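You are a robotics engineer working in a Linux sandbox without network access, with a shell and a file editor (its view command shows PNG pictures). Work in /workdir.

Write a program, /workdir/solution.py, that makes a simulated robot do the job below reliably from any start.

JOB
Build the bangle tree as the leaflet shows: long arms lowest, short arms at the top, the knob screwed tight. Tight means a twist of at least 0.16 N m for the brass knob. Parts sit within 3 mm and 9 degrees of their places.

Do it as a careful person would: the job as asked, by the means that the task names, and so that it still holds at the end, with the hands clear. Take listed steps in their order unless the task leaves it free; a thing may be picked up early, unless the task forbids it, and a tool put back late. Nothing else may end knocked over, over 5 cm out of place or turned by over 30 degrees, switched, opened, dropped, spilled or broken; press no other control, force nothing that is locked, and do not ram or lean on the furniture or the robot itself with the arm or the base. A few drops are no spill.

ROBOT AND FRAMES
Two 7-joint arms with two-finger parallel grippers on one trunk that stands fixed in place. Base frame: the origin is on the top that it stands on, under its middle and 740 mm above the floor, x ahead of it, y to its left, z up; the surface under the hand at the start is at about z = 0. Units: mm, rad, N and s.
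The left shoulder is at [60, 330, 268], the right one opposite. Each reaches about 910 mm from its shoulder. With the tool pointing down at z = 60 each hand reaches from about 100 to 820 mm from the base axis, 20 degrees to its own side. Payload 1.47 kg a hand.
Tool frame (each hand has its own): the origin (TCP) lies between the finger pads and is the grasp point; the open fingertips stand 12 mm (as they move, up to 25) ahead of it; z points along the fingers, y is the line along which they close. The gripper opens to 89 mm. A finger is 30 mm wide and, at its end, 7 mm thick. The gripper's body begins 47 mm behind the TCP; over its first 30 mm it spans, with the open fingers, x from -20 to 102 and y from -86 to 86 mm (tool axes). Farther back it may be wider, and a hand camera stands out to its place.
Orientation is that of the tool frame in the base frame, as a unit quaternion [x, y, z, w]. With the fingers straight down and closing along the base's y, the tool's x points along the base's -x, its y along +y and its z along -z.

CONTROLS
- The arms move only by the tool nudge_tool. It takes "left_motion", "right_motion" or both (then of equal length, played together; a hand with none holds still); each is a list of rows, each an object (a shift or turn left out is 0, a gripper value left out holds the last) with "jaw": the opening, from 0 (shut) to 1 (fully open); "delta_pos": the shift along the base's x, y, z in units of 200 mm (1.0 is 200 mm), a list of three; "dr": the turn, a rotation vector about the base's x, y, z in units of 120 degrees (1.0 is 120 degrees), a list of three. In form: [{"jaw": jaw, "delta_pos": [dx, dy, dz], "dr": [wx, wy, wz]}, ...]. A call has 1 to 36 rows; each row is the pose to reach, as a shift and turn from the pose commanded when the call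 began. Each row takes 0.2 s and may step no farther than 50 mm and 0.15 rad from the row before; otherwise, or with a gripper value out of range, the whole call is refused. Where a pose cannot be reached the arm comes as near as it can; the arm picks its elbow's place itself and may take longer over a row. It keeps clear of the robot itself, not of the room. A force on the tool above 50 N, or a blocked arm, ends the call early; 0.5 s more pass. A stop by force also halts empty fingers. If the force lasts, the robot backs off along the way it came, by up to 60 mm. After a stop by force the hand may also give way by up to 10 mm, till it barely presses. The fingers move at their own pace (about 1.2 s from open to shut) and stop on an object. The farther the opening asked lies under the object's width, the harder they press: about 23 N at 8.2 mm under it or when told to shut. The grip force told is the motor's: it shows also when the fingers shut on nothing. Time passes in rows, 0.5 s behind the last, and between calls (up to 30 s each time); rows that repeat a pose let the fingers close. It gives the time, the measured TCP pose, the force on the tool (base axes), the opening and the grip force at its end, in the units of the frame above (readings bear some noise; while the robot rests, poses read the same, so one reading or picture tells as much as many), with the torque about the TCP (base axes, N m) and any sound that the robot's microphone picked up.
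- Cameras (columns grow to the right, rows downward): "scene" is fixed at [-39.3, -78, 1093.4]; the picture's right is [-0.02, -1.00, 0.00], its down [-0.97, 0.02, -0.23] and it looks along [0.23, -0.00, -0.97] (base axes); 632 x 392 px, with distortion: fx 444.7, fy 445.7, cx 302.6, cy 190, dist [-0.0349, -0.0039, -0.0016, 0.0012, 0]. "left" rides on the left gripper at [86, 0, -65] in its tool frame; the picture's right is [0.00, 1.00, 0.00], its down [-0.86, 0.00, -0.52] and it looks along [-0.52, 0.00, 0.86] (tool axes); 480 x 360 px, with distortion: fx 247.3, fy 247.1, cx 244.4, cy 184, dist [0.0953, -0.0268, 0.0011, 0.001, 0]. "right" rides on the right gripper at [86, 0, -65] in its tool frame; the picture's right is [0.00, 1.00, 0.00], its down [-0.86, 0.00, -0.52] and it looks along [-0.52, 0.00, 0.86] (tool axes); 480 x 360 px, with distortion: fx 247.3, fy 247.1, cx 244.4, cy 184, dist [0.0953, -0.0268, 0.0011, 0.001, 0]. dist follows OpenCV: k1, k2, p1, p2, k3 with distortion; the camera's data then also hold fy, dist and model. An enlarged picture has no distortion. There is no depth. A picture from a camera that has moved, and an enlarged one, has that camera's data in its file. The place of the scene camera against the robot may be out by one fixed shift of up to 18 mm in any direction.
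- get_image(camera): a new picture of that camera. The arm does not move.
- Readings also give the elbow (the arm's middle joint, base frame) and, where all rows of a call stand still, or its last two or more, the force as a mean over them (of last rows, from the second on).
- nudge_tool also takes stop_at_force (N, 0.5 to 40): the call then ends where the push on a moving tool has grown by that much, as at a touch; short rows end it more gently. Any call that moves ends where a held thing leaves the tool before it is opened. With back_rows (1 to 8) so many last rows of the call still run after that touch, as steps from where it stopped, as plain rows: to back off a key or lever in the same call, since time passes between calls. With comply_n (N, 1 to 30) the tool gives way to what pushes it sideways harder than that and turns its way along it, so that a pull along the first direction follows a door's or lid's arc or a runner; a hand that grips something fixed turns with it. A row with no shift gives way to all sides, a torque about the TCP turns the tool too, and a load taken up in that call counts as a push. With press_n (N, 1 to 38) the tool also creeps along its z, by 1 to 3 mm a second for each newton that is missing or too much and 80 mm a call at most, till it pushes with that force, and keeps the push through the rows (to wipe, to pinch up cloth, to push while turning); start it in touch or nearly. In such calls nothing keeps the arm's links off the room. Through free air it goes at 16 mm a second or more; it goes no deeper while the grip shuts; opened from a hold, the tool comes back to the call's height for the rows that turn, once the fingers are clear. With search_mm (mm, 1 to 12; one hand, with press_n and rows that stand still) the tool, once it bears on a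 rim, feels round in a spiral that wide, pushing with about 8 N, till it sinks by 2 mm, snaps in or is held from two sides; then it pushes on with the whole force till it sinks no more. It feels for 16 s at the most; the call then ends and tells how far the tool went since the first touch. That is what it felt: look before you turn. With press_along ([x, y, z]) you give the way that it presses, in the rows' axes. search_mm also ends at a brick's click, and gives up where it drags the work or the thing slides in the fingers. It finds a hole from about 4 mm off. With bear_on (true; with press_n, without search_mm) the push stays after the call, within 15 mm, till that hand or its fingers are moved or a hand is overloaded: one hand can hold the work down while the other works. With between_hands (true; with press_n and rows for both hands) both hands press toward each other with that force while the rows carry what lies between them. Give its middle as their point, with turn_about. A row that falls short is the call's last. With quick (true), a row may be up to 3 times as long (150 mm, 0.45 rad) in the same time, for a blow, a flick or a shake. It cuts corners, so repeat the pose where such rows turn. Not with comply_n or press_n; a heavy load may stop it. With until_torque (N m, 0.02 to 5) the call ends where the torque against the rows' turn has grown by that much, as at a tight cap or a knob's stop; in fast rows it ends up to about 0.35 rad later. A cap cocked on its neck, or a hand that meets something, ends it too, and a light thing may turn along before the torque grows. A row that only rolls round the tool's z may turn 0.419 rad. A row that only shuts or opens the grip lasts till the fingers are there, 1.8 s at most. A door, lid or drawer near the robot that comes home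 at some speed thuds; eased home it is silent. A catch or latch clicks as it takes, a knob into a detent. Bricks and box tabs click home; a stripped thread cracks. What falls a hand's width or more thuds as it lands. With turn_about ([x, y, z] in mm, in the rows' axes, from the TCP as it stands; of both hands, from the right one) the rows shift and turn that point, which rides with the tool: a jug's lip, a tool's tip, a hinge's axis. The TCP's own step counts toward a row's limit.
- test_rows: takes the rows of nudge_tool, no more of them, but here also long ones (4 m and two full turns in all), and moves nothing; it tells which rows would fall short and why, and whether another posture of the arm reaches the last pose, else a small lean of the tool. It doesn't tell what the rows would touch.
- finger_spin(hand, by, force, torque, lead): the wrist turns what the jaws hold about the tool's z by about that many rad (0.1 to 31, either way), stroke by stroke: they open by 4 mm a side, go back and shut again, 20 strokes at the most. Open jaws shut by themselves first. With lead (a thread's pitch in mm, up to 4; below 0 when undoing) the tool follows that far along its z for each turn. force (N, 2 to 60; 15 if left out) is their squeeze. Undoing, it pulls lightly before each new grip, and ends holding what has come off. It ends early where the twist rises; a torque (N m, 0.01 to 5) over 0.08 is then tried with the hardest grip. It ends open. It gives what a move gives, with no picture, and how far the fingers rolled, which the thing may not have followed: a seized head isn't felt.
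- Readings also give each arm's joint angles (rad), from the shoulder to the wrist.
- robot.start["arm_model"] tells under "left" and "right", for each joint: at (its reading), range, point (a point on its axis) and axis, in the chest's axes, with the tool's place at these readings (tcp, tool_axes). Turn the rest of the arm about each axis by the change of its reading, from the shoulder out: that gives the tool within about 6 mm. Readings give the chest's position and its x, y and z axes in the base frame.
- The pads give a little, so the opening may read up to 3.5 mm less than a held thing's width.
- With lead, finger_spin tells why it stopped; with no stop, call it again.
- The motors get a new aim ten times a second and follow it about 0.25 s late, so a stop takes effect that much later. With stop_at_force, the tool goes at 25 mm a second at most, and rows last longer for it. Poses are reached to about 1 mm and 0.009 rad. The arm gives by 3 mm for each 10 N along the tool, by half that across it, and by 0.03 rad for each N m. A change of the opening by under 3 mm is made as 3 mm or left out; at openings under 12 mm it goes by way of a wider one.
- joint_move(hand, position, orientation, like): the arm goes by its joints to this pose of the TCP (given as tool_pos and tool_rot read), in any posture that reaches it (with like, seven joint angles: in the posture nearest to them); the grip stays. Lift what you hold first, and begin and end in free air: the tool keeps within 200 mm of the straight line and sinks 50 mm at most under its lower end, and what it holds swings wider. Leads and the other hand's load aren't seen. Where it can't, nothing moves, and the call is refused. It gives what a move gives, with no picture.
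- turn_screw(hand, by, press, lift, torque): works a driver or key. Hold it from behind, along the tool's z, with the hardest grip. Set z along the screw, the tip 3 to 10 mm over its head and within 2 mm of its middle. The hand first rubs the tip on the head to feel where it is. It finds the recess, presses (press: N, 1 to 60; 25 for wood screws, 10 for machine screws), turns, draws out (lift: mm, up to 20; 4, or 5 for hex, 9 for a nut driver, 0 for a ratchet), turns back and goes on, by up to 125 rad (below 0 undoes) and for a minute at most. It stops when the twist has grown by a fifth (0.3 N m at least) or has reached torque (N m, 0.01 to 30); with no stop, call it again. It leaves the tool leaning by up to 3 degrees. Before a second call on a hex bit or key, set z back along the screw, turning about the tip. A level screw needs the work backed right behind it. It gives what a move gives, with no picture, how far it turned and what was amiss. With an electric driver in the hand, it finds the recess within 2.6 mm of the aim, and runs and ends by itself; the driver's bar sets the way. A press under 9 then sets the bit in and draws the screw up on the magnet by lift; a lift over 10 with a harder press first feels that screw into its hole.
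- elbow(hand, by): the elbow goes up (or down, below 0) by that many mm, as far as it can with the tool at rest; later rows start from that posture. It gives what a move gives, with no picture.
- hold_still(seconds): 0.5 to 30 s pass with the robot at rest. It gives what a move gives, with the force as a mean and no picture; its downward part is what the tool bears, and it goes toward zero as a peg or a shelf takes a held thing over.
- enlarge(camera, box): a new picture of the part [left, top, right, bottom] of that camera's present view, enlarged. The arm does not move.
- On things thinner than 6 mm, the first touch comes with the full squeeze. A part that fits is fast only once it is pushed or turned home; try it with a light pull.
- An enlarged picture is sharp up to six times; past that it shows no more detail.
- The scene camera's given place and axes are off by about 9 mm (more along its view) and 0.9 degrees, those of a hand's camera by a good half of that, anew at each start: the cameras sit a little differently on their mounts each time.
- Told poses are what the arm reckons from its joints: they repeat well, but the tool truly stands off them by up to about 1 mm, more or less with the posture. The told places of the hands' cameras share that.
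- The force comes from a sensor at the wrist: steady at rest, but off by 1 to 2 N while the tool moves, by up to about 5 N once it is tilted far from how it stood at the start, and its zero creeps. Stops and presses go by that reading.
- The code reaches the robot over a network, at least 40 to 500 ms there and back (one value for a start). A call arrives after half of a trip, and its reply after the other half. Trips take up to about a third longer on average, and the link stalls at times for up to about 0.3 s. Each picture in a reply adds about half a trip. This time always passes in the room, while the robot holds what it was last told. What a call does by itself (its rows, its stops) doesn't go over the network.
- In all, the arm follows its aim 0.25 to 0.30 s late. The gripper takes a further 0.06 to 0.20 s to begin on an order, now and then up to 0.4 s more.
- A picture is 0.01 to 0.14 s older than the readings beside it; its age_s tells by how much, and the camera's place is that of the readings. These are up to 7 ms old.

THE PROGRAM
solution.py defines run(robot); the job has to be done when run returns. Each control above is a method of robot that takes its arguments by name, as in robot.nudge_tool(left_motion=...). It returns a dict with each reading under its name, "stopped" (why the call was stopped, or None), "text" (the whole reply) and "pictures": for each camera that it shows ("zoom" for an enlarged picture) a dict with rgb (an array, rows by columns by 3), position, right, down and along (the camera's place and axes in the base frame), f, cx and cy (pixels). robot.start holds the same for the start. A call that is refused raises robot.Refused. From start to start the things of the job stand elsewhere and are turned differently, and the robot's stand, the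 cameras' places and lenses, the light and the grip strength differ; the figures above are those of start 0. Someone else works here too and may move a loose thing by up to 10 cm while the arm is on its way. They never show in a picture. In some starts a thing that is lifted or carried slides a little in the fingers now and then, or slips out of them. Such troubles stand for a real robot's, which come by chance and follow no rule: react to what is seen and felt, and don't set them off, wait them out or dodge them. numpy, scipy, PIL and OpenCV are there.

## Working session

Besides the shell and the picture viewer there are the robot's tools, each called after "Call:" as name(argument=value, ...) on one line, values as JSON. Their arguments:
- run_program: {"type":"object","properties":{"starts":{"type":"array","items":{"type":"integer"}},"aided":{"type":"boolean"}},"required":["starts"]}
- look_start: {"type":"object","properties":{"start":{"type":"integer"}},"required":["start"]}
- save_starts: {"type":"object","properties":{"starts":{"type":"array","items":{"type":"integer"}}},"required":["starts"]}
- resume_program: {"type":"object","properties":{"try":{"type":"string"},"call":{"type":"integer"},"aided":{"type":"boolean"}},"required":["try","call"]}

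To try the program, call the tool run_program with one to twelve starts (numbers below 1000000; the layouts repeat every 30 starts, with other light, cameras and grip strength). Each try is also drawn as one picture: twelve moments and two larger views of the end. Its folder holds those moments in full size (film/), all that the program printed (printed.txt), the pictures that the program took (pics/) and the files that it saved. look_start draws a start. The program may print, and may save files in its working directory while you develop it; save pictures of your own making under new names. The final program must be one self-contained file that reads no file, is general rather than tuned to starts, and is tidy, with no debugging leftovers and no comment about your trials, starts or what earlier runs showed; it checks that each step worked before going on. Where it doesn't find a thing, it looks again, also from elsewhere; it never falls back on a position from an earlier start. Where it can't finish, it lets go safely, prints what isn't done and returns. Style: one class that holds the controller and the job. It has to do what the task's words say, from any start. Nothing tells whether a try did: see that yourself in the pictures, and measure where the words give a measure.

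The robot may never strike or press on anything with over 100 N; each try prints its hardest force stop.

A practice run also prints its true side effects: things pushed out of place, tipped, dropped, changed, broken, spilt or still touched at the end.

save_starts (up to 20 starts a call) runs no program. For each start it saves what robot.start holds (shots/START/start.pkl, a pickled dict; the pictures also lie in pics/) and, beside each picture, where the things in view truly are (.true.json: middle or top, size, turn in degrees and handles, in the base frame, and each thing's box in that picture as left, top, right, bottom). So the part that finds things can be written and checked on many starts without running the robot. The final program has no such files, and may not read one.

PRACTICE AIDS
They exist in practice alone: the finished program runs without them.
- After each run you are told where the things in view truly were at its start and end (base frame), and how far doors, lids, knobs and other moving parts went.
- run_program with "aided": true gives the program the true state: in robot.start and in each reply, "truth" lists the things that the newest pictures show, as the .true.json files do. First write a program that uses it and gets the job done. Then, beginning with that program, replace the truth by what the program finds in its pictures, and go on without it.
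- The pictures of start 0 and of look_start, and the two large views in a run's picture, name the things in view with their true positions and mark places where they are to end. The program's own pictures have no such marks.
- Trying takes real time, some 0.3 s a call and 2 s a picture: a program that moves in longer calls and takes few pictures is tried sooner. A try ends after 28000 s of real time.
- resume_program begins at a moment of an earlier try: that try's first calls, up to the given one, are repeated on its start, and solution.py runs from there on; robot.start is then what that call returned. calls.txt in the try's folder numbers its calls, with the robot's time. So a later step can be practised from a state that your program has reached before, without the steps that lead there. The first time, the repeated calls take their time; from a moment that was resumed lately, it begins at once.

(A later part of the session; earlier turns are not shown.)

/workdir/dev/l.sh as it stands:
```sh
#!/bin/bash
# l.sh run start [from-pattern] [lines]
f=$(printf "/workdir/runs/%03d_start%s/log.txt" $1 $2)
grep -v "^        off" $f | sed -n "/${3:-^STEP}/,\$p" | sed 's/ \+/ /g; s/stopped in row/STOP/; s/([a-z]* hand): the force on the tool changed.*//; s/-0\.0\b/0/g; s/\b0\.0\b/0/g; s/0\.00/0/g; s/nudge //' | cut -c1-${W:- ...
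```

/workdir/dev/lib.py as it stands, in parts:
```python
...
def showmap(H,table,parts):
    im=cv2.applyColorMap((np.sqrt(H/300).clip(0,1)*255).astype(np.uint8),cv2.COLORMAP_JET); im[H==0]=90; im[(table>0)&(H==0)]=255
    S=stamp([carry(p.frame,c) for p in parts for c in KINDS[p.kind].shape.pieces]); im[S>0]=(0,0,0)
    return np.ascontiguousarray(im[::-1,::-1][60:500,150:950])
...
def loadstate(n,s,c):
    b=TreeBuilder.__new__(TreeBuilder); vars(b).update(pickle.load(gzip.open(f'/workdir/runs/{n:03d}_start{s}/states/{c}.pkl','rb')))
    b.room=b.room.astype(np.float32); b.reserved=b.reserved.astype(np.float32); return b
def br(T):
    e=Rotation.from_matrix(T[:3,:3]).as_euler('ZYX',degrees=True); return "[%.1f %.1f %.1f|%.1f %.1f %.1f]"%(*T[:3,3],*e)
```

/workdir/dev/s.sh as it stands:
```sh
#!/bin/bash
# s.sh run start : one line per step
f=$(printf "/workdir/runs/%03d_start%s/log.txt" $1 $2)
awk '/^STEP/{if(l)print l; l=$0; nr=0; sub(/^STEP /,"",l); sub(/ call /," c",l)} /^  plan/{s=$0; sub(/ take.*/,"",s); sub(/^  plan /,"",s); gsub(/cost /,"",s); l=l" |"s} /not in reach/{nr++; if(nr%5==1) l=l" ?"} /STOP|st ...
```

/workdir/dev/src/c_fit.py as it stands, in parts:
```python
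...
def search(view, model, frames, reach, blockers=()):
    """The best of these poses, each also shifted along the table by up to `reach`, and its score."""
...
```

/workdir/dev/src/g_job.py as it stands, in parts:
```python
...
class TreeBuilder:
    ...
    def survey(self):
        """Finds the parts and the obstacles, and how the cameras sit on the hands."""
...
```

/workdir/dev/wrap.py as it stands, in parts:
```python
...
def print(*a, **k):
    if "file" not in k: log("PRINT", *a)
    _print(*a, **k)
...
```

View /workdir/pics/a.png

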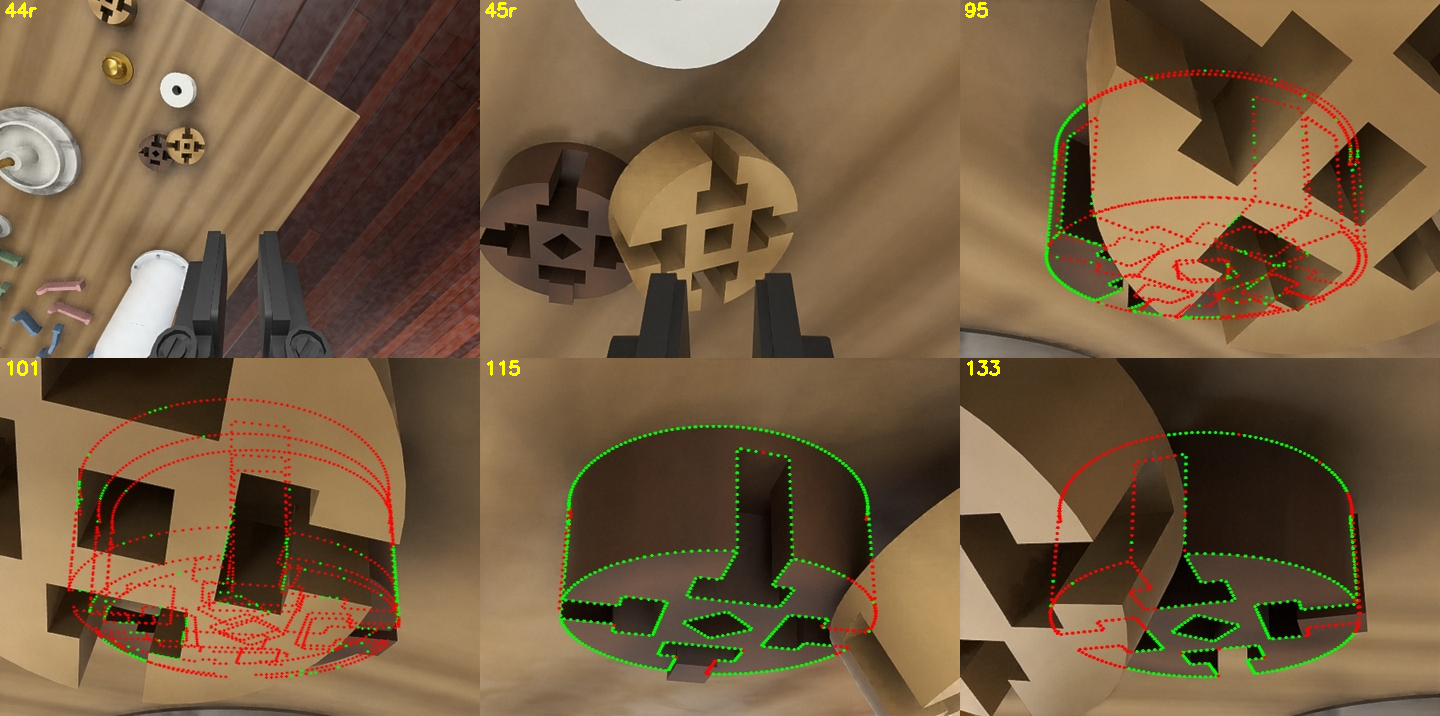

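```bash
cd /workdir; W=230 dev/s.sh 31 9 | head -24; W=330 dev/l.sh 31 9 "call 945" 50 | cut -c1-330
```

```text
0 - t 0.0 c0 !!the foot isn't where it was
0 - t 142.7 c91 |long arm right move 2.8 s |long arm right move 3.4 s |long arm right move 2.8 s |long arm right move 4.2 s ? ? ? ? ? ? ? ? ? |short arm right move 3.8 s ? ? ? ? |foot right move 1.1 s
0 dish t 384.1 c279 |dish right fit 2.1 s s !!the right hand didn't get there: stopped in row 6 (right hand): the held thing left the tool; the commanded pose is now the measured one
0 - t 427.9 c317 ? ?
0 dish t 440.3 c329 |dish right fit 2.1 s
1 pale hub t 490.8 c370 |pale hub right fit 1.3 s s
2 long arm t 551.0 c417 |long arm right fit 1.6 !!the long arm has shifted in the fingers s
2 long arm t 615.7 c478 |long arm right fit 1.6 s
3 long arm t 664.8 c527 |long arm right fit 2.2
4 long arm t 712.5 c576 |long arm right fit 4.6
5 long arm t 758.8 c625 |long arm right move 6.5 s
5 long arm t 785.8 c643 |long arm right fit 3.6 s
6 spool t 833.3 c692 |spool right fit 7.1 s
7 dark hub t 889.9 c733 |dark hub right fit 2.2 s
8 medium arm t 937.4 c774 |medium arm right fit 1.2
9 medium arm t 984.7 c823 |medium arm left fit 5.3
10 medium arm t 1043.9 c875 |medium arm right move 10.6 s
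10 medium arm t 1088.9 c896 |medium arm right fit 1.4 s
11 medium arm t 1134.1 c945 ? ? ? ? ? !!no way was found to bring a medium arm to its place
11 medium arm t 1179.6 c990 ? ? ? ? ? ? ? ? ? ? !!no way was found to bring a medium arm to its place
11 medium arm t 1226.2 c1057 ? ? ? ? ? ? ? ? ? ? !!no way was found to bring a medium arm to its place
11 medium arm t 1270.8 c1124 ? ? ? ? ? ? ? ? ? ? !!no way was found to bring a medium arm to its place
11 medium arm t 1314.2 c1191 ? ? ? ? ? ? ? ? ? ? !!no way was found to bring a medium arm to its place
11 medium arm t 1359.1 c1258 ? ? ? ? ? ? ? ? ? ? !!no way was found to bring a medium arm to its place
STEP 11 medium arm t 1134.1 call 945
 not in reach r 9 [308.0 9.3 39.5|46.9 15.0 180.0] right hand would fall short: row 3, 4, 5 (row 3: the arm would meet the robot's body; short by 5.0 mm and 0.017 rad; another posture of the arm reaches the last pose)
 not in reach r 4 [73.9 -242.5 35.8|-6.2 12.7 147.1] right hand would fall short: row 3, 4 (row 3: the arm would meet the robot's body; short by 5.0 mm and 0.017 rad; no clear posture reaches the last pose from here)
 not in reach r 9 [392.4 -476.3 46.6|-43.1 30.0 180.0] right hand would fall short: row 3 (row 3: the arm would meet the robot's body; short by 53.0 mm and 0 rad; another posture of the arm reaches the last pose)
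 not in reach r 3 [110.9 -238.0 42.2|11.4 40.5 145.3] right hand would fall short: row 3 (row 3: the arm would meet the robot's body; short by 53.0 mm and 0 rad; no clear posture reaches the last pose from here; it does with the tool turned by [0.384, 0.07, -0.332] rad about the base axes)
 not in reach r 8 [287.8 -1.0 39.5|1.9 -15.0 180.0] right hand would fall short: row 3, 4, 5, 8 (row 3: the arm would meet the robot's body; short by 9.0 mm and 0.07 rad; another posture of the arm reaches the last pose)
 not in reach r 4 [73.9 -242.5 35.8|173.8 -12.7 -147.1] right hand would fall short: row 3, 4 (row 3: the arm would meet the robot's body; short by 9.0 mm and 0.07 rad; no clear posture reaches the last pose from here)
 not in reach r 9 [389.5 -472.0 46.5|-43.1 15.0 180.0] right hand would fall short: row 3, 4 (row 3: the arm would meet the robot's body; short by 59.0 mm and 0 rad; another posture of the arm reaches the last pose)
 not in reach r 3 [105.9 -239.5 42.8|20.9 27.8 150.7] right hand would fall short: row 3 (row 3: the arm would meet the robot's body; short by 59.0 mm and 0 rad; no clear posture reaches the last pose from here; it does with the tool turned by [0.436, 0.157, -0.244] rad about the base axes)
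 not in reach r 8 [325.7 29.3 39.0|46.9 0 180.0] right hand would fall short: row 3, 4 (row 3: the arm would meet the robot's body; short by 80.0 mm and 0 rad; another posture of the arm reaches the last pose)
 not in reach r 3 [100.6 -241.2 35.0|1.9 0 148.0] right hand would fall short: row 3 (row 3: the arm would meet the robot's body; short by 80.0 mm and 0 rad; no clear posture reaches the last pose from here)
 not in reach r 8 [261.1 -2.5 39.0|1.9 0 180.0] right hand would fall short: row 3, 4 (row 3: the arm would meet the robot's body; short by 73.0 mm and 0 rad; another posture of the arm reaches the last pose)
 not in reach r 3 [100.6 -241.2 35.0|-178.1 0 -148.0] right hand would fall short: row 3 (row 3: the arm would meet the robot's body; short by 73.0 mm and 0 rad; no clear posture reaches the last pose from here)
 not in reach r 8 [293.9 2.2 37.4|1.9 0 180.0] right hand would fall short: row 3, 4, 5 (row 3: the arm would meet the robot's body; short by 22.0 mm and 0.035 rad; another posture of the arm reaches the last pose)
 not in reach r 4 [55.6 -242.6 33.1|1.9 0 148.0] right hand would fall short: row 3, 4 (row 3: the arm would meet the robot's body; short by 22.0 mm and 0.035 rad; no clear posture reaches the last pose from here)
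 not in reach r 9 [251.4 2.8 46.6|1.9 -30.0 180.0] right hand would fall short: row 4 (row 4: the arm would meet the robot's body; short by 53.0 mm and 0 rad; another posture of the arm reaches the last pose)
 not in reach r 4 [110.9 -238.0 42.2|-168.6 -40.5 -145.3] right hand would fall short: row 4 (row 4: the arm would meet the robot's body; short by 53.0 mm and 0 rad; no clear posture reaches the last pose from here; it does with the tool turned by [-0.279, 0.384, -0.227] rad about the base axes)
 not in reach r 9 [256.5 1.7 46.5|1.9 -15.0 180.0] right hand would fall short: row 4, 5 (row 4: the arm would meet the robot's body; short by 59.0 mm and 0 rad; another posture of the arm reaches the last pose)
 not in reach r 4 [105.9 -239.5 42.8|-159.1 -27.8 -150.7] right hand would fall short: row 4 (row 4: the arm would meet the robot's body; short by 59.0 mm and 0 rad; no clear posture reaches the last pose from here)
 not in reach r 9 [306.1 -2.2 37.4|1.9 0 180.0] right hand would fall short: row 3, 4, 5 (row 3: the arm would meet the robot's body; short by 13.0 mm and 0.105 rad; another posture of the arm reaches the last pose)
 not in reach r 4 [55.6 -242.6 33.1|-178.1 0 -148.0] right hand would fall short: row 3, 4 (row 3: the arm would meet the robot's body; short by 13.0 mm and 0.105 rad; no clear posture reaches the last pose from here)
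 not in reach r 8 [327.2 26.6 44.5|46.9 0 180.0] right hand would fall short: row 3, 4 (row 3: the arm would meet the robot's body; short by 70.0 mm and 0 rad; another posture of the arm reaches the last pose)
 not in reach r 3 [100.6 -242.0 41.8|28.5 14.5 153.4] right hand would fall short: row 3 (row 3: the arm would meet the robot's body; short by 70.0 mm and 0 rad; no clear posture reaches the last pose from here)
 not in reach r 8 [262.0 0.4 44.5|1.9 0 180.0] right hand would fall short: row 3, 4 (row 3: the arm would meet the robot's body; short by 66.0 mm and 0 rad; another posture of the arm reaches the last pose)
 not in reach r 3 [100.6 -242.0 41.8|-151.5 -14.5 -153.4] right hand would fall short: row 3 (row 3: the arm would meet the robot's body; short by 66.0 mm and 0 rad; no clear posture reaches the last pose from here)
 t1152.1 r 9 [391.9 -146.9 400.5|20.1 7.8 179.7] F [-0.6 -0.4 -0.1] M 0.08 o 16.7 j3 0.6 j7 0 e 563 
 t1154.5 r joint 0 [29.9 -658.7 400.6|-94.8 -0.2 -179.7] F [-0.7 -0.9 -0.5] M -0.12 o 16.7 j3 0 j7 0 e 553 
PRINT Setback: no way was found to bring a medium arm to its place
 t1155.9 r 1 [30.8 -659.4 401.3|-95.0 0.1 -180.0] F [-0.7 -0.5 -0.4] M -0.07 o 14.0 j3 0 j7 0 e 554 
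 t1162.3 r 24 [325.9 -128.6 240.2|-59.9 -31.1 179.9] F [-1.3 -0.2 -0.2] M 0.10 o 14.0 j3 1.2 j7 1.3 e 406 
 fit [118] ['foot'] share 0.71 n 110 (0.67 0.59 -0.51|0.02 -0.02 5.81) [346.6 -163.7 -0.5|-8.9 0 0]
 t1166.3 r 7 [316.2 -137.3 259.6|-40.2 -30.8 -180.0] F [-1.3 -0.7 -0.2] M 0.10 o 14.0 j3 1.0 j7 1.0 e 406 
 fit [119, 120] [] share 0.71 n 953 (0.01 -0.59 -0.02|-0.01 -0.01 0.23) [346.5 -163.4 0|-14.6 0 0]
 t1178.5 r 23 [37.6 -672.7 242.2|-60.2 -18.2 -179.8] F [-0.8 -0.3 -0.2] M 0.03 o 14.0 j3 -0.5 j7 -0.5 e 519 
STEP 11 medium arm t 1179.6 call 990
 not in reach r 13 [371.0 -498.4 38.0|1.9 30.0 180.0] right hand would fall short: row 7, 8 (row 7: the arm would meet the robot's body; short by 72.0 mm and 0 rad; another posture of the arm reaches the last pose)
 not in reach r 7 [112.8 -247.1 37.0|-8.2 28.4 159.4] right hand would fall short: row 7 (row 7: the arm would meet the robot's body; short by 72.0 mm and 0 rad; no clear posture reaches the last pose from here)
 not in reach r 13 [390.2 -438.4 39.5|1.9 15.0 180.0] right hand would fall short: row 7, 8 (row 7: the arm would meet the robot's body; short by 73.0 mm and 0 rad; another posture of the arm reaches the last pose)
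 not in reach r 7 [91.9 -241.9 35.8|-6.2 12.7 147.1] right hand would fall short: row 7 (row 7: the arm would meet the robot's body; short by 73.0 mm and 0 rad; no clear posture reaches the last pose from here)
 not in reach r 13 [308.0 9.3 39.5|46.9 15.0 180.0] right hand would fall short: row 7, 8, 9 (row 7: the arm would meet the robot's body; short by 18.0 mm and 0.052 rad; another posture of the arm reaches the last pose)
 not in reach r 8 [73.9 -242.5 35.8|-6.2 12.7 147.1] right hand would fall short: row 7, 8 (row 7: the arm would meet the robot's body; short by 18.0 mm and 0.052 rad; no clear posture reaches the last pose from here)
 not in reach r 14 [378.1 -440.5 39.7|1.9 30.0 180.0] right hand would fall short: row 7, 8, 9 (row 7: the arm would meet the robot's body; short by 4.0 mm and 0.017 rad; another posture of the arm reaches the last pose)
 not in reach r 8 [79.7 -243.6 36.9|-15.1 25.1 144.2] right hand would fall short: row 7, 8 (row 7: the arm would meet the robot's body; short by 4.0 mm and 0.017 rad; no clear posture reaches the last pose from here)
 not in reach r 12 [249.0 -1.6 38.0|1.9 -30.0 180.0] right hand would fall short: row 7, 8 (row 7: the arm would meet the robot's body; short by 72.0 mm and 0 rad; another posture of the arm reaches the last pose)
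 not in reach r 7 [112.8 -247.1 37.0|171.8 -28.4 -159.4] right hand would fall short: row 7 (row 7: the arm would meet the robot's body; short by 72.0 mm and 0 rad; no clear posture reaches the last pose from here)
 not in reach r 13 [368.6 -502.8 46.6|1.9 30.0 180.0] right hand would fall short: row 7 (row 7: the arm would meet the robot's body; short by 52.0 mm and 0 rad; another posture of the arm reaches the last pose)
 not in reach r 7 [110.9 -238.0 42.2|11.4 40.5 145.3] right hand would fall short: row 7 (row 7: the arm would meet the robot's body; short by 52.0 mm and 0 rad; no clear posture reaches the last pose from here; it does with the tool turned by [0.192, 0.035, -0.175] rad about the base axes)
 not in reach r 16 [451.5 -7.9 39.7|-43.1 30.0 180.0] right hand would fall short: row 8, 9, 10, 12, 13, 14, 15, 16 (row 8: the arm would meet the robot's body; short by 9.0 mm and 0.087 rad; another posture of the arm reaches the last pose)
 not in reach r 9 [19.6 -245.5 36.9|-161.1 25.1 -144.2] right hand would fall short: row 8, 9 (row 8: the arm would meet the robot's body; short by 9.0 mm and 0.087 rad; no clear posture reaches the last pose from here)
 not in reach r 12 [362.6 -495.0 37.4|-88.1 42.0 180.0] right hand would fall short: row 7, 8 (row 7: the arm would meet the robot's body; short by 78.0 mm and 0 rad; another posture of the arm reaches the last pose)
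```

```bash
cd /workdir; cat dev/src/c_fit.py; cat > dev/t40.py <<'E'
from lib import *
b=loadstate(31,9,945)
print('foot',br(b.foot.frame))
for p in b.loose: print(p.kind,br(p.frame))
print(len(b.shunned))
cv2.imwrite('/workdir/pics/a.png',cv2.resize(showmap(b.room,b.table,[b.foot]+b.loose),None,fx=1.3,fy=1.3,interpolation=cv2.INTER_NEAREST))
E
cd dev; python3 t40.py
```

```text
# ------------------------------------------------------------------ measuring in pictures

def project(view, points):
    """Pixels of base-frame points, and their distance along the view."""
    local = (points - view.frame[:3, 3]) @ view.frame[:3, :3]
    depth = np.maximum(local[..., 2], 1e-3)
    return local[..., :2] / depth[..., None] * view.f + view.centre, depth


def on_plane(view, pixels, height):
    """Where the rays through these pixels meet the level plane at that height."""
    flat = (np.asarray(pixels, float) - view.centre) / view.f
    rays = np.concatenate([flat, np.ones_like(flat[..., :1])], -1) @ view.frame[:3, :3].T
    eye = view.frame[:3, 3]
    return eye + rays * ((height - eye[2]) / np.minimum(rays[..., 2:], -1e-3))


def lookup(image, pixels):
    pixels = pixels.astype(np.float32)
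    return cv2.remap(image, pixels[..., 0], pixels[..., 1], cv2.INTER_LINEAR, borderMode=cv2.BORDER_CONSTANT)


def edge_field(view, blur):
    """Per pixel the colour gradient in doubled-angle form, and its square; with the level of mere grain."""
    if blur not in view.fields:
        smooth = cv2.GaussianBlur(np.log(view.rgb.astype(np.float32) + 12), (0, 0), blur)
        gx, gy = (cv2.Sobel(smooth, -1, dx, 1 - dx, ksize=1) * blur / 2 for dx in (1, 0))
        xx, yy, xy = (gx * gx).sum(2), (gy * gy).sum(2), (gx * gy).sum(2)
        grain = min(5 * np.percentile(xx + yy, 40), 4e-4) + 4e-5
        view.fields[blur] = np.dstack([xx - yy, 2 * xy, xx + yy]), grain
    return view.fields[blur]


def hidden(points, eye, bodies, margin):
    """Which points have one of the convex bodies, grown by margin, between them and the eye."""
    result = np.zeros(len(points), bool)
    for planes in bodies:
        outside = points @ planes[:, :3].T + planes[:, 3] - margin
        rate = (eye - points) @ planes[:, :3].T
        crossing = -outside / np.where(np.abs(rate) < 1e-9, 1e-9, rate)
        enter = np.where(rate < -1e-9, crossing, 0).max(1)
        leave = np.where(rate >= -1e-9, crossing, 1).min(1)
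        result |= np.maximum(enter, 0) < np.minimum(leave, 1)
    return result


def visible_edges(view, model, frame, blockers=(), whole=False):
    """The model's edge points that the view shows (base frame), and their normals in the picture."""
    eye = carry(inv(frame), view.frame[:3, 3])
    points, tangents, aside = [model.points], [model.tangents], carry(inv(model.rest), eye)[:2]
    for (radius, low, high), side in product(model.tubes, (-1, 1)):
        if norm(aside) > radius + 1:
            heights = np.arange(low + model.spacing / 2, high, model.spacing)
            line = model.rest @ pose(yaw=heading(aside) + side * np.degrees(np.arccos(radius / norm(aside))))
            points.append(carry(line, (radius, 0, 0) + heights[:, None] * UP))
            tangents.append(np.tile(line[:3, 2], (len(heights), 1)))
    points, tangents = np.vstack(points), np.vstack(tangents)
    grazing = eye - 0.1 * norm(eye) * UP
    keep = ~hidden(points, eye, model.bodies, -0.15) & ~hidden(points, grazing, model.bodies, -0.15)
    points, tangents = carry(frame, points[keep]), tangents[keep] @ frame[:3, :3].T
    pixels, depth = project(view, points)
    along = project(view, points + 0.1 * tangents)[0] - pixels
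    length = norm(along, axis=1)
    keep = (length * depth > 0.035 * view.f) & (depth > 20)
    if not whole:
        keep &= ((pixels > 3) & (pixels < np.array(view.rgb.shape[1::-1]) - 4)).all(1)
        for bodies, place in [*view.blockers, *blockers]:
            back = inv(place)
            keep[keep] = ~hidden(carry(back, points[keep]), carry(back, view.frame[:3, 3]), bodies, 0.6)
    return points[keep], along[keep, ::-1] * (1, -1) / length[keep, None]


def doubled(normals):
    return np.c_[normals[:, 0] ** 2 - normals[:, 1] ** 2, 2 * normals[:, 0] * normals[:, 1]]


def search(view, model, frames, reach, blockers=()):
    """The best of these poses, each also shifted along the table by up to `reach`, and its score."""
    pixel = max(project(view, frames[0][:3, 3])[1], 60) / view.f
    step = max(pixel, reach / 12)
    field, grain = edge_field(view, max(0.8, round(0.7 * step / pixel)))
    field = field[..., :2] / (field[..., 2:] + 2 * grain)
    ticks = np.arange(-int(reach / step), int(reach / step) + 1) * step
    shifts = np.array(list(product(ticks, ticks, [0.0])))
    best = (frames[0], -1.0)
    for frame in frames:
        points, normals = visible_edges(view, model, frame, blockers)
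        if len(points) > 10:
            every = len(points) // 150 + 1
            seen = lookup(field, project(view, points[::every] + shifts[:, None])[0])
            scores = np.einsum("spc,pc->s", seen, doubled(normals[::every])) / (seen.shape[1] + 5)
            if scores.max() > best[1]:
                best = (shifted(frame, shifts[scores.argmax()]), scores.max())
    return best


def edge_offsets(view, points, normals, width):
    """For each point the offset in pixels to the likeliest edge along its normal, and a weight for it."""
    field, grain = edge_field(view, 0.8)
    ticks = np.arange(-np.ceil(2.5 * width) - 1, np.ceil(2.5 * width) + 1.5, 0.5)
    seen = lookup(field, project(view, points)[0][:, None] + ticks[:, None] * normals[:, None])
    across = np.einsum("psc,pc->ps", seen[..., :2], doubled(normals))
    across = cv2.GaussianBlur(np.sqrt(np.maximum(across, 0)), (5, 1), 1.0)
    before, here, after = across[:, :-2], across[:, 1:-1], across[:, 2:]
    is_edge = (here > before) & (here >= after) & (here ** 2 > 0.5 * seen[:, 1:-1, 2])
    offsets = ticks[1:-1] + 0.25 * (after - before) / np.maximum(2 * here - before - after, 1e-9)
    weights = np.where(is_edge, here ** 2 / (here ** 2 + grain) * np.exp(-0.5 * (offsets / width) ** 2), 0)
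    pick = np.arange(len(points)), (weights * here ** 0.3).argmax(1)
    return np.where(weights[pick] > 0, offsets[pick], 0), weights[pick]


def fit(views, model, frame, spread, blockers=(), width=1.5):
    """Lays the model's edges on those of the pictures, from up to about `width` mm off.

    `spread` gives the standard deviations (mm, rad; the model's axes) about the given pose. The result
    holds the pose, the number of edge points in sight and of those found, their ratio and the information matrix.
    """
    prior = frame
    stiffness = np.diag(1 / np.array(spread, float) ** 2)
    for width in np.geomspace(width, 0.1, 9):
        information, pull, found = np.zeros((6, 6)), np.zeros(6), []
        for view in views:
            points, normals = visible_edges(view, model, frame, blockers)
            if len(points) < 6:
                continue
            pixels, depth = project(view, points)
            pixel = depth.mean() / view.f
            offsets, weights = edge_offsets(view, points, normals, max(width / pixel, 0.9))
            sight = np.c_[normals, -((pixels - view.centre) * normals).sum(1) / view.f] * (view.f / depth[:, None])
            sight = sight @ view.frame[:3, :3].T @ frame[:3, :3]
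            slopes = np.c_[sight, np.cross(carry(inv(frame), points), sight)]
            scale = 0.15 / max(0.3, 0.07 / pixel, 0.3 * width / pixel) ** 2
            information += scale * (slopes.T * weights) @ slopes
            pull += scale * slopes.T @ (weights * offsets)
            found += list((weights > 0.2) & (np.abs(offsets) < max(1.0, 0.2 / pixel)))
        error = to_vector(inv(prior) @ frame)
        frame = frame @ from_vector(np.linalg.solve(information + stiffness, pull - stiffness @ error))
    return Record(frame=frame, sighted=len(found), count=sum(found), share=sum(found) / max(len(found), 1),
                  information=information)


def best_fit(views, model, guesses, spread, blockers=(), width=1.5):
    return max((fit(views, model, guess, spread, blockers, width) for guess in guesses), key=lambda seen: seen.share)


foot [345.8 -164.1 0.0|-14.7 0.0 0.0]
spool [430.8 -671.2 0.0|0.0 0.0 0.0]
pale hub [428.3 -341.5 0.0|-3.4 0.0 0.0]
knob [339.5 -664.7 0.0|0.0 0.0 0.0]
medium arm [62.0 -255.3 0.0|-178.1 0.0 0.0]
short arm [71.5 107.2 0.0|173.9 0.0 0.0]
short arm [175.6 4.2 0.0|-171.9 0.0 0.0]
short arm [147.4 -56.6 0.0|-14.8 0.0 0.0]
short arm [143.2 -118.8 0.0|78.7 0.0 0.0]
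39
```

View /workdir/pics/a.png

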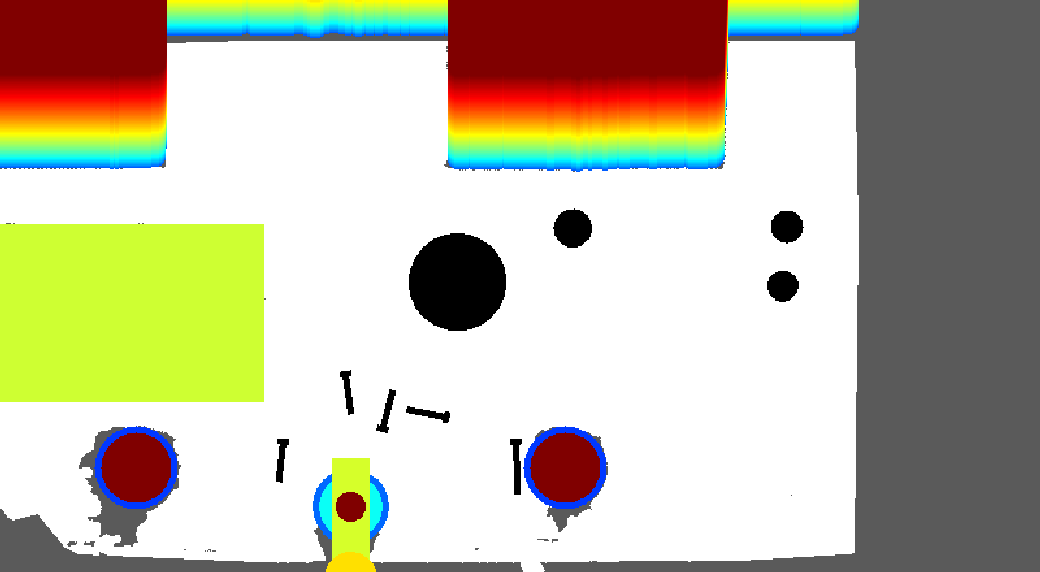

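```bash
cd /workdir; grep -n "survey cpu" -A 20 runs/031_start9/log.txt | cut -c1-100 | grep -E "arm|foot"; ls -d runs/*start9; sed -n 1,40p runs/031_start9/log.txt | cut -c1-170; ls shots | tr '\n' ' '; cat dev/sim.py
```

```text
runs/010_start9
runs/022_start9
runs/023_start9
runs/024_start9
runs/025_start9
runs/026_start9
runs/027_start9
runs/031_start9
STEP 0 - t 0.0 call 0
    t2.6 r nudge 9 [549.2 -330.3 399.7|179.9 0.1 180.0] F [-0.1  0.  -0.2] M -0.01 o 88.7 j3 -1.5 j7 -2.8 e 532 
    t7.5 r joint 0 [31.5 -658.7 399.7|-94.9 -0.1 179.9] F [ 0.1 -0.1 -0.2] M -0.01 o 88.7 j3 0.0 j7 -0.0 e 553 
    t9.4 l nudge 1 [462.3 -17.8 252.0|180.0 0.0 180.0] F [-0.1 -0.2 -0.2] M -0.02 o 13.7 j3 0.1 j7 -2.4 e 545 
    t14.7 l nudge 22 [453.9 398.8 380.1|-49.9 -24.8 179.8] F [-0.3 -0.4  0.5] M -0.05 o 13.7 j3 -0.3 j7 -1.2 e 555 
    t19.4 l nudge 13 [440.0 151.9 379.3|14.9 -25.1 -179.9] F [ 0.  -0.4 -0.5] M 0.05 o 13.7 j3 0.6 j7 0.6 e 536 
    t23.6 l nudge 11 [342.3 -7.2 330.4|59.8 -0.1 -180.0] F [0.  0.1 0. ] M -0.01 o 13.7 j3 1.1 j7 1.7 e 552 
    t29.5 l nudge 19 [344.0 -7.9 330.1|-49.9 -0.3 -179.9] F [-0.2  0.2 -0.1] M 0.04 o 13.7 j3 0.8 j7 -0.1 e 562 
    t35.4 l nudge 19 [345.5 -8.4 330.5|-159.7 -0.0 -179.9] F [-0.1  0.3  0. ] M 0.01 o 13.7 j3 0.6 j7 -2.0 e 564 
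    t40.5 l nudge 15 [215.9 -18.9 380.1|-85.9 -24.7 179.7] F [-0.5 -0.3  0.5] M -0.07 o 13.7 j3 0.6 j7 -1.0 e 499 
    t43.1 l nudge 3 [215.8 -17.8 400.3|-85.8 -24.8 179.8] F [-0.8 -0.4  0.3] M -0.06 o 13.7 j3 0.6 j7 -1.0 e 503 
    t46.1 l joint 0 [31.2 658.6 400.2|95.2 0.0 179.9] F [ 0.1  0.2 -0.2] M -0.01 o 13.7 j3 0.0 j7 -0.0 e 554 
    t48.2 r nudge 1 [31.1 -658.3 399.5|-94.9 -0.1 179.9] F [-0.1 -0.1 -0.1] M -0.02 o 14.0 j3 0.0 j7 -0.0 e 553 
    t52.4 r nudge 17 [60.3 -670.0 360.3|-0.3 -9.8 -180.0] F [-0.4 -0.2  0.2] M 0.05 o 14.0 j3 -0.3 j7 -1.6 e 551 
    t57.4 r nudge 15 [158.0 -697.6 379.7|-74.7 -25.0 179.8] F [-1.1  0.4  0.1] M 0.09 o 14.0 j3 0.2 j7 -0.2 e 527 
    t63.3 r nudge 19 [364.2 -587.5 380.1|30.0 -25.2 179.9] F [-0.3 -0.3  0.2] M 0.03 o 14.0 j3 -0.0 j7 -1.5 e 562 
    t68.7 r nudge 17 [459.2 -332.5 379.6|-60.0 -25.2 -179.9] F [-1.1  0.2  0.1] M 0.09 o 14.0 j3 0.9 j7 0.6 e 458 
    t73.0 r nudge 11 [371.2 -113.7 330.1|-74.6 0.0 -179.8] F [-0.3 -0.3  0.2] M -0.03 o 14.0 j3 0.9 j7 1.1 e 439 
    t78.8 r nudge 19 [369.5 -113.2 330.0|34.9 0.3 -179.9] F [-0.1 -0.2  0.2] M 0.02 o 14.0 j3 0.9 j7 -0.5 e 517 
    t84.8 r nudge 19 [368.9 -112.2 329.8|144.9 0.1 -180.0] F [-0.4 -0.1  0.2] M -0.04 o 14.0 j3 0.6 j7 -2.2 e 551 
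    t90.0 r nudge 15 [229.5 -37.8 380.2|69.9 -25.2 -180.0] F [ 0.3 -0.6  0.3] M 0.05 o 14.0 j3 0.6 j7 -1.0 e 431 
    t125.1 r nudge 14 [236.5 -379.0 259.7|119.8 -30.9 180.0] F [ 1.  -0.5  0. ] M 0.12 o 14.0 j3 -0.3 j7 -2.5 e 531 
      fit [15, 16] ['foot'] share 0.17 n 37 (-0.35 -0.22 0.01|0.01 0.01 1.70) [205.0 -338.1 0.0|1.1 0.0 0.0]
PRINT Setback: the foot isn't where it was
    t129.3 r nudge 3 [237.4 -379.3 270.3|119.8 -30.9 179.9] F [ 0.7 -0.7 -0.1] M 0.13 o 14.0 j3 -0.3 j7 -2.5 e 530 
    t130.2 r nudge 1 [237.3 -379.4 270.1|119.8 -30.9 179.9] F [ 0.9 -0.7  0. ] M 0.13 o 14.0 j3 -0.3 j7 -2.5 e 530 
    t132.6 r nudge 7 [238.1 -378.7 239.6|120.4 -30.9 179.9] F [ 0.8 -0.6  0.1] M 0.11 o 14.0 j3 -0.3 j7 -2.6 e 533 
      fit [17] ['foot'] share 0.15 n 27 (-0.64 0.29 -0.58|-0.13 0.19 -11.40) [214.8 -350.1 -0.6|-14.0 0.2 -0.1]
      fit [17] ['foot'] share 0.94 n 320 (-0.22 -0.78 -0.15|-0.02 0.05 16.37) [233.6 -274.1 -0.1|13.8 0.1 -0.0]
    t136.4 r nudge 6 [252.7 -309.0 259.3|120.0 -31.2 -179.9] F [ 0.7 -0.7 -0.1] M 0.14 o 14.0 j3 -0.1 j7 -2.4 e 525 
      fit [18, 19] ['foot'] share 1.00 n 217 (-0.33 -0.01 -0.10|0.01 0.07 0.74) [233.7 -274.0 -0.1|16.5 0.1 0.0]
    t141.6 r nudge 7 [245.0 -418.6 239.7|100.2 -31.2 -179.8] F [ 0.5 -0.6  0. ] M 0.09 o 14.0 j3 -0.4 j7 -2.4 e 534 
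STEP 0 - t 142.7 call 91
  site [343.7 -164.0 0.0|-14.7 0.0 0.0] from [233.7 -274.0 0.0|16.5 0.0 0.0]
  plan long arm right move cost 2.8 take [393.3 -161.3 27.2|-22.9 0.0 180.0] give [396.8 -418.6 27.2|-22.9 0.0 180.0]
    t156.8 r nudge 1 [244.6 -418.6 239.6|99.8 -31.2 -179.8] F [ 0.3 -0.6 -0.1] M 0.08 o 22.0 j3 -0.4 j7 -2.4 e 534 
    t162.0 r nudge 22 [393.2 -163.2 81.2|-22.8 -0.1 179.8] F [-0.4 -0.2 -0.5] M 0.04 o 22.0 j3 1.5 j7 0.4 e 541 
      fit [21] ['long arm'] share 0.94 n 207 (0.83 0.03 1.13|-0.00 -0.03 0.08) [397.3 -162.0 0.6|-22.8 -0.0 -0.0]
      fit [21] ['long arm'] share 0.93 n 205 (-0.25 0.10 -0.80|0.00 -0.04 0.08) [397.3 -162.0 0.7|-22.8 -0.0 0.0]
      fit [21] ['long arm'] share 0.94 n 207 (-0.62 0.50 0.16|0.00 -0.04 0.08) [397.3 -162.0 0.7|-22.8 -0.0 0.0]
0 1 10 11 12 13 14 15 16 17 18 19 2 20 21 22 23 24 25 26 27 28 29 3 4 5 6 7 8 9 # offline dry run of the planning on surveyed layouts
exec(open('/workdir/dev/lib.py').read())
def br(T):
    e=Rotation.from_matrix(T[:3,:3]).as_euler('ZYX',degrees=True); return "[%.0f %.0f %.0f|%.0f %.0f %.0f]"%(*T[:3,3],*e)
class Dry(TreeBuilder):
    def use(self,h): self.hand=h
    def in_reach(self,s): return True
    def take(self,plan):
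        self.out.append('%s%s%s:%.1f'%(plan.hand[0],{'fit':'','move':'>','right':'^'}[plan.purpose],''.join(w[0] for w in plan.part.kind.split()) if ' ' in plan.part.kind else plan.part.kind[:2],plan.cost))
        if VERB: print('  ',self.out[-1],br(plan.part.frame@plan.taking),br(plan.goal@plan.holding))
        plan.part.grip=inv(plan.holding); self.forget(plan.part); self.load=plan.part; self.plan=plan; self.right=plan.purpose=='right'; return True
    def set_down(self,place,h=0): self.load.kind=upright(self.load.kind) if self.right else self.load.kind; self.load.frame=levelled(place); self.loose.append(self.load); self.load=None
    def insert(self): pass
    def holding(self): return True
    def screw_down(self): return True
    def release(self): self.load=None
    def inspect_tree(self,s): return True
    def follow(self,*a): pass
    def lower(self,*a): pass
    def aim(self): return np.eye(4)
    def tool(self): return self.plan.goal@self.plan.holding
    def measure_foot(self): self.out.append('FOOT'+br(self.foot.frame))
    def park(self): pass
    def recover(self): raise SystemError
    def finish(self): pass
VERB='-v' in sys.argv
ims=[]
for a in sys.argv[1:]:
    if a=='-v': continue
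    n,s=map(int,a.split(':')); o=offline(n,s); b=Dry.__new__(Dry); vars(b).update(vars(o)); b.out=[]; b.reply={h+'_joint angles':[0]*7 for h in BASES}; t=time.process_time()
    m0=showmap(b.room,b.table,[b.foot,*b.loose])
    try:
        b.prepare_site(); m1=showmap(b.room,b.table,[b.foot,*b.loose]); ims+=[m0,m1]; b.build()
    except (SystemError,RuntimeError) as e: print('FAIL',e)
    print(s,len(b.built),'cpu %.0f'%(time.process_time()-t),' '.join(b.out))
if ims: tile([cv2.resize(i,None,fx=.6,fy=.6,interpolation=cv2.INTER_AREA) for i in ims],4 if len(ims)>2 else 2,'/workdir/pics/a.png')
```

```bash
cd /workdir; for r in 22 23 24 25 26 27; do echo "run $r: $(grep -c ^STEP runs/0${r}_start9/log.txt) $(tail -3 runs/0${r}_start9/printed.txt | tr '\n' ' ' | cut -c1-150)"; done; W=200 dev/s.sh 27 9 | grep -E "^(8|9|10|11) "; grep -A3 "plan medium arm.*move" runs/027_start9/log.txt | cut -c1-200 | head -20; grep "^   medium" runs/027_start9/log.txt; ls shots/9 shots/9/pics; python3 - <<'E'
import json,glob,numpy as np
for s in range(30):
    seen={}
    for f in glob.glob(f'/workdir/shots/{s}/**/*.true.json',recursive=True):
        d=json.load(open(f))
        L=d if isinstance(d,list) else d.get('things',d)
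        for t in L: seen[t['name']]=t
    out=[]
    for n,t in seen.items():
        p=t.get('middle') or t.get('top') or t.get('position')
        if p is None: continue
        r=min(np.hypot(p[0]-60,p[1]-330),np.hypot(p[0]-60,p[1]+330)); rp=np.hypot(p[0],p[1])
        if r<150 or rp<120: out.append(f"{n}({p[0]:.0f},{p[1]:.0f}) r{r:.0f} p{rp:.0f}")
    print(s,len(seen),out)
E
```

```text
run 22: 1 {} RuntimeError: no way found to take the knob to its place t 123.9 built 0 
run 23: 19 Setback: no way was found to bring a long arm to its place Setback: no way was found to bring a long arm to its place Not done; not on the tree: long 
run 24: 25 Setback: the medium arm has shifted in the fingers Setback: the medium arm has shifted in the fingers Not done; not on the tree: medium arm, medium ar
run 25: 2 AttributeError: 'NoneType' object has no attribute 'part' 
run 26: 0 
run 27: 0 
shots/9:
pics
start.pkl

shots/9/pics:
000_left.json
000_left.png
000_left.true.json
000_right.json
000_right.png
000_right.true.json
000_scene.json
000_scene.png
000_scene.true.json
0 8 []
1 8 []
2 8 []
3 8 []
4 8 []
5 8 []
6 8 []
7 8 []
8 8 []
9 8 []
10 8 []
11 8 []
12 8 []
13 8 []
14 8 []
15 7 []
16 8 []
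17 8 []
18 7 []
19 7 []
20 8 []
21 8 []
22 8 []
23 8 []
24 8 []
25 8 []
26 8 []
27 8 []
28 8 []
29 8 []
```

```bash
cd /workdir; python3 - <<'E'
import json
d=json.load(open('/workdir/shots/9/pics/000_scene.true.json'))
print(type(d), json.dumps(d)[:1500])
E
ls runs/027_start9 runs/026_start9 | head -20; python3 - <<'E'
import glob,pickle,numpy as np,re
best={}
for f in sorted(glob.glob('/workdir/runs/*/survey.pkl')):
    s=int(re.search(r'start(\d+)',f).group(1)); best[s]=f
for s in sorted(best):
    S=pickle.load(open(best[s],'rb')); out=[]
    for k,T in S['parts']:
        p=T[:2,3]; r=min(np.hypot(p[0]-60,p[1]-330),np.hypot(p[0]-60,p[1]+330)); rp=np.hypot(*p)
        if r<150 or rp<110: out.append(f"{k}({p[0]:.0f},{p[1]:.0f},{np.degrees(np.arctan2(T[1,0],T[0,0])):.0f}) r{r:.0f} p{rp:.0f}")
    print(s,best[s][14:17],len(S['parts']),out)
E
```

```text
<class 'dict'> {"time_s": 0.0, "things": [{"name": "marble foot", "centre": [217.0, -345.0, 98.0], "size": [150.0, 150.0, 196.0], "yaw": 15.0, "tilt": 0, "foot_top_z": [0.0, 196.0], "box": [273, 144, 333, 204]}, {"name": "pin dish", "centre": [383.0, -537.0, 20.0], "size": [112.0, 112.0, 40.0], "yaw": -132.0, "tilt": 0, "foot_top_z": [0.0, 40.0], "box": [296, 56, 339, 99]}, {"name": "pale hub", "centre": [428.0, -343.0, 11.0], "size": [58.0, 58.0, 22.0], "yaw": 177.0, "tilt": 0, "foot_top_z": [0.0, 22.0], "box": [237, 100, 260, 124]}, {"name": "long arm", "centre": [397.0, -163.0, 14.0], "size": [103.0, 16.0, 28.0], "yaw": -23.0, "tilt": 0, "foot_top_z": [0.0, 29.0], "box": [193, 146, 211, 187]}, {"name": "long arm", "centre": [343.0, -263.0, 14.0], "size": [103.0, 16.0, 28.0], "yaw": -87.0, "tilt": 0, "foot_top_z": [0.0, 29.0], "box": [228, 141, 261, 174]}, {"name": "long arm", "centre": [357.0, -94.0, 14.0], "size":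 [103.0, 16.0, 28.0], "yaw": 4.0, "tilt": 0, "foot_top_z": [0.0, 29.0], "box": [173, 180, 207, 213]}, {"name": "long arm", "centre": [430.0, -45.0, 14.0], "size": [103.0, 16.0, 28.0], "yaw": -2.0, "tilt": 0, "foot_top_z": [0.0, 29.0], "box": [142, 169, 172, 205]}, {"name": "spool", "centre": [233.0, -498.0, 16.0], "size": [48.0, 48.0, 32.0], "yaw": -78.0, "tilt": 0, "foot_top_z": [0.0, 32.0], "box": [335, 118, 355, 140]}, {"name": "dark hub", "centre": [154.0, -510.0, 11.0], "size": [58.0, 58.0, 22.0], "yaw": 105.0, "tilt": 0, "foot_top_z": [0.0, 22.0], "box": [357, 137, 379, 1
runs/026_start9:
calls.txt
film
film.png
log.txt
pics
printed.txt
probe.pkl
solution.py
views.pkl

runs/027_start9:
calls.txt
film
film.png
log.txt
pics
printed.txt
solution.py
views.pkl
0 028 20 ['pale hub(118,-210,-1) r134 p241', 'short arm(172,279,5) r123 p328']
1 029 20 ['medium arm(37,99,103) r232 p106', 'short arm(117,252,-9) r97 p278']
2 028 20 ['short arm(114,250,-160) r97 p274']
3 027 20 ['medium arm(159,-235,3) r137 p284']
4 027 20 ['medium arm(118,193,-13) r149 p226', 'short arm(169,321,34) r109 p363', 'short arm(90,461,-119) r135 p470']
5 028 20 ['short arm(116,243,-54) r103 p269']
6 027 20 ['spool(197,-324,0) r138 p379', 'short arm(183,254,5) r144 p313']
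8 024 20 ['medium arm(189,-292,22) r135 p348', 'short arm(118,-205,4) r138 p237']
9 025 20 ['medium arm(92,-213,3) r121 p232', 'medium arm(62,-254,-179) r76 p262']
10 029 20 ['short arm(125,211,-37) r136 p246', 'short arm(184,275,-4) r135 p331']
11 029 20 ['dish(195,-377,-0) r144 p425']
13 024 20 ['pale hub(206,-318,74) r147 p379']
14 029 20 []
15 029 20 ['pale hub(110,-200,84) r140 p228', 'dark hub(187,-374,38) r135 p418']
16 027 20 ['spool(90,-239,0) r96 p255', 'short arm(131,203,-34) r146 p241']
17 031 20 []
18 028 20 ['dark hub(189,-344,57) r130 p393', 'knob(130,-432,-0) r124 p451', 'medium arm(82,-68,75) r263 p106', 'short arm(86,55,-54) r276 p103']
19 029 20 ['medium arm(190,-268,159) r144 p328', 'short arm(91,-59,-36) r273 p108']
20 031 20 []
22 031 20 ['pale hub(133,-443,12) r135 p463', 'medium arm(205,-337,5) r145 p395']
23 031 20 ['pale hub(116,-443,9) r126 p458', 'dark hub(114,-205,75) r136 p234']
24 031 20 ['pale hub(62,-454,14) r124 p458', 'short arm(189,-293,-19) r134 p349', 'short arm(154,-219,34) r146 p268']
25 031 20 ['short arm(174,252,-52) r138 p307']
26 031 20 ['spool(100,-202,0) r134 p225']
27 031 20 ['spool(168,-394,-0) r126 p429', 'short arm(92,-237,3) r99 p254']
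28 031 20 ['pale hub(90,-223,27) r111 p241', 'short arm(150,256,43) r117 p296']
29 027 20 ['short arm(180,300,-17) r124 p350', 'short arm(192,394,139) r146 p438']
```

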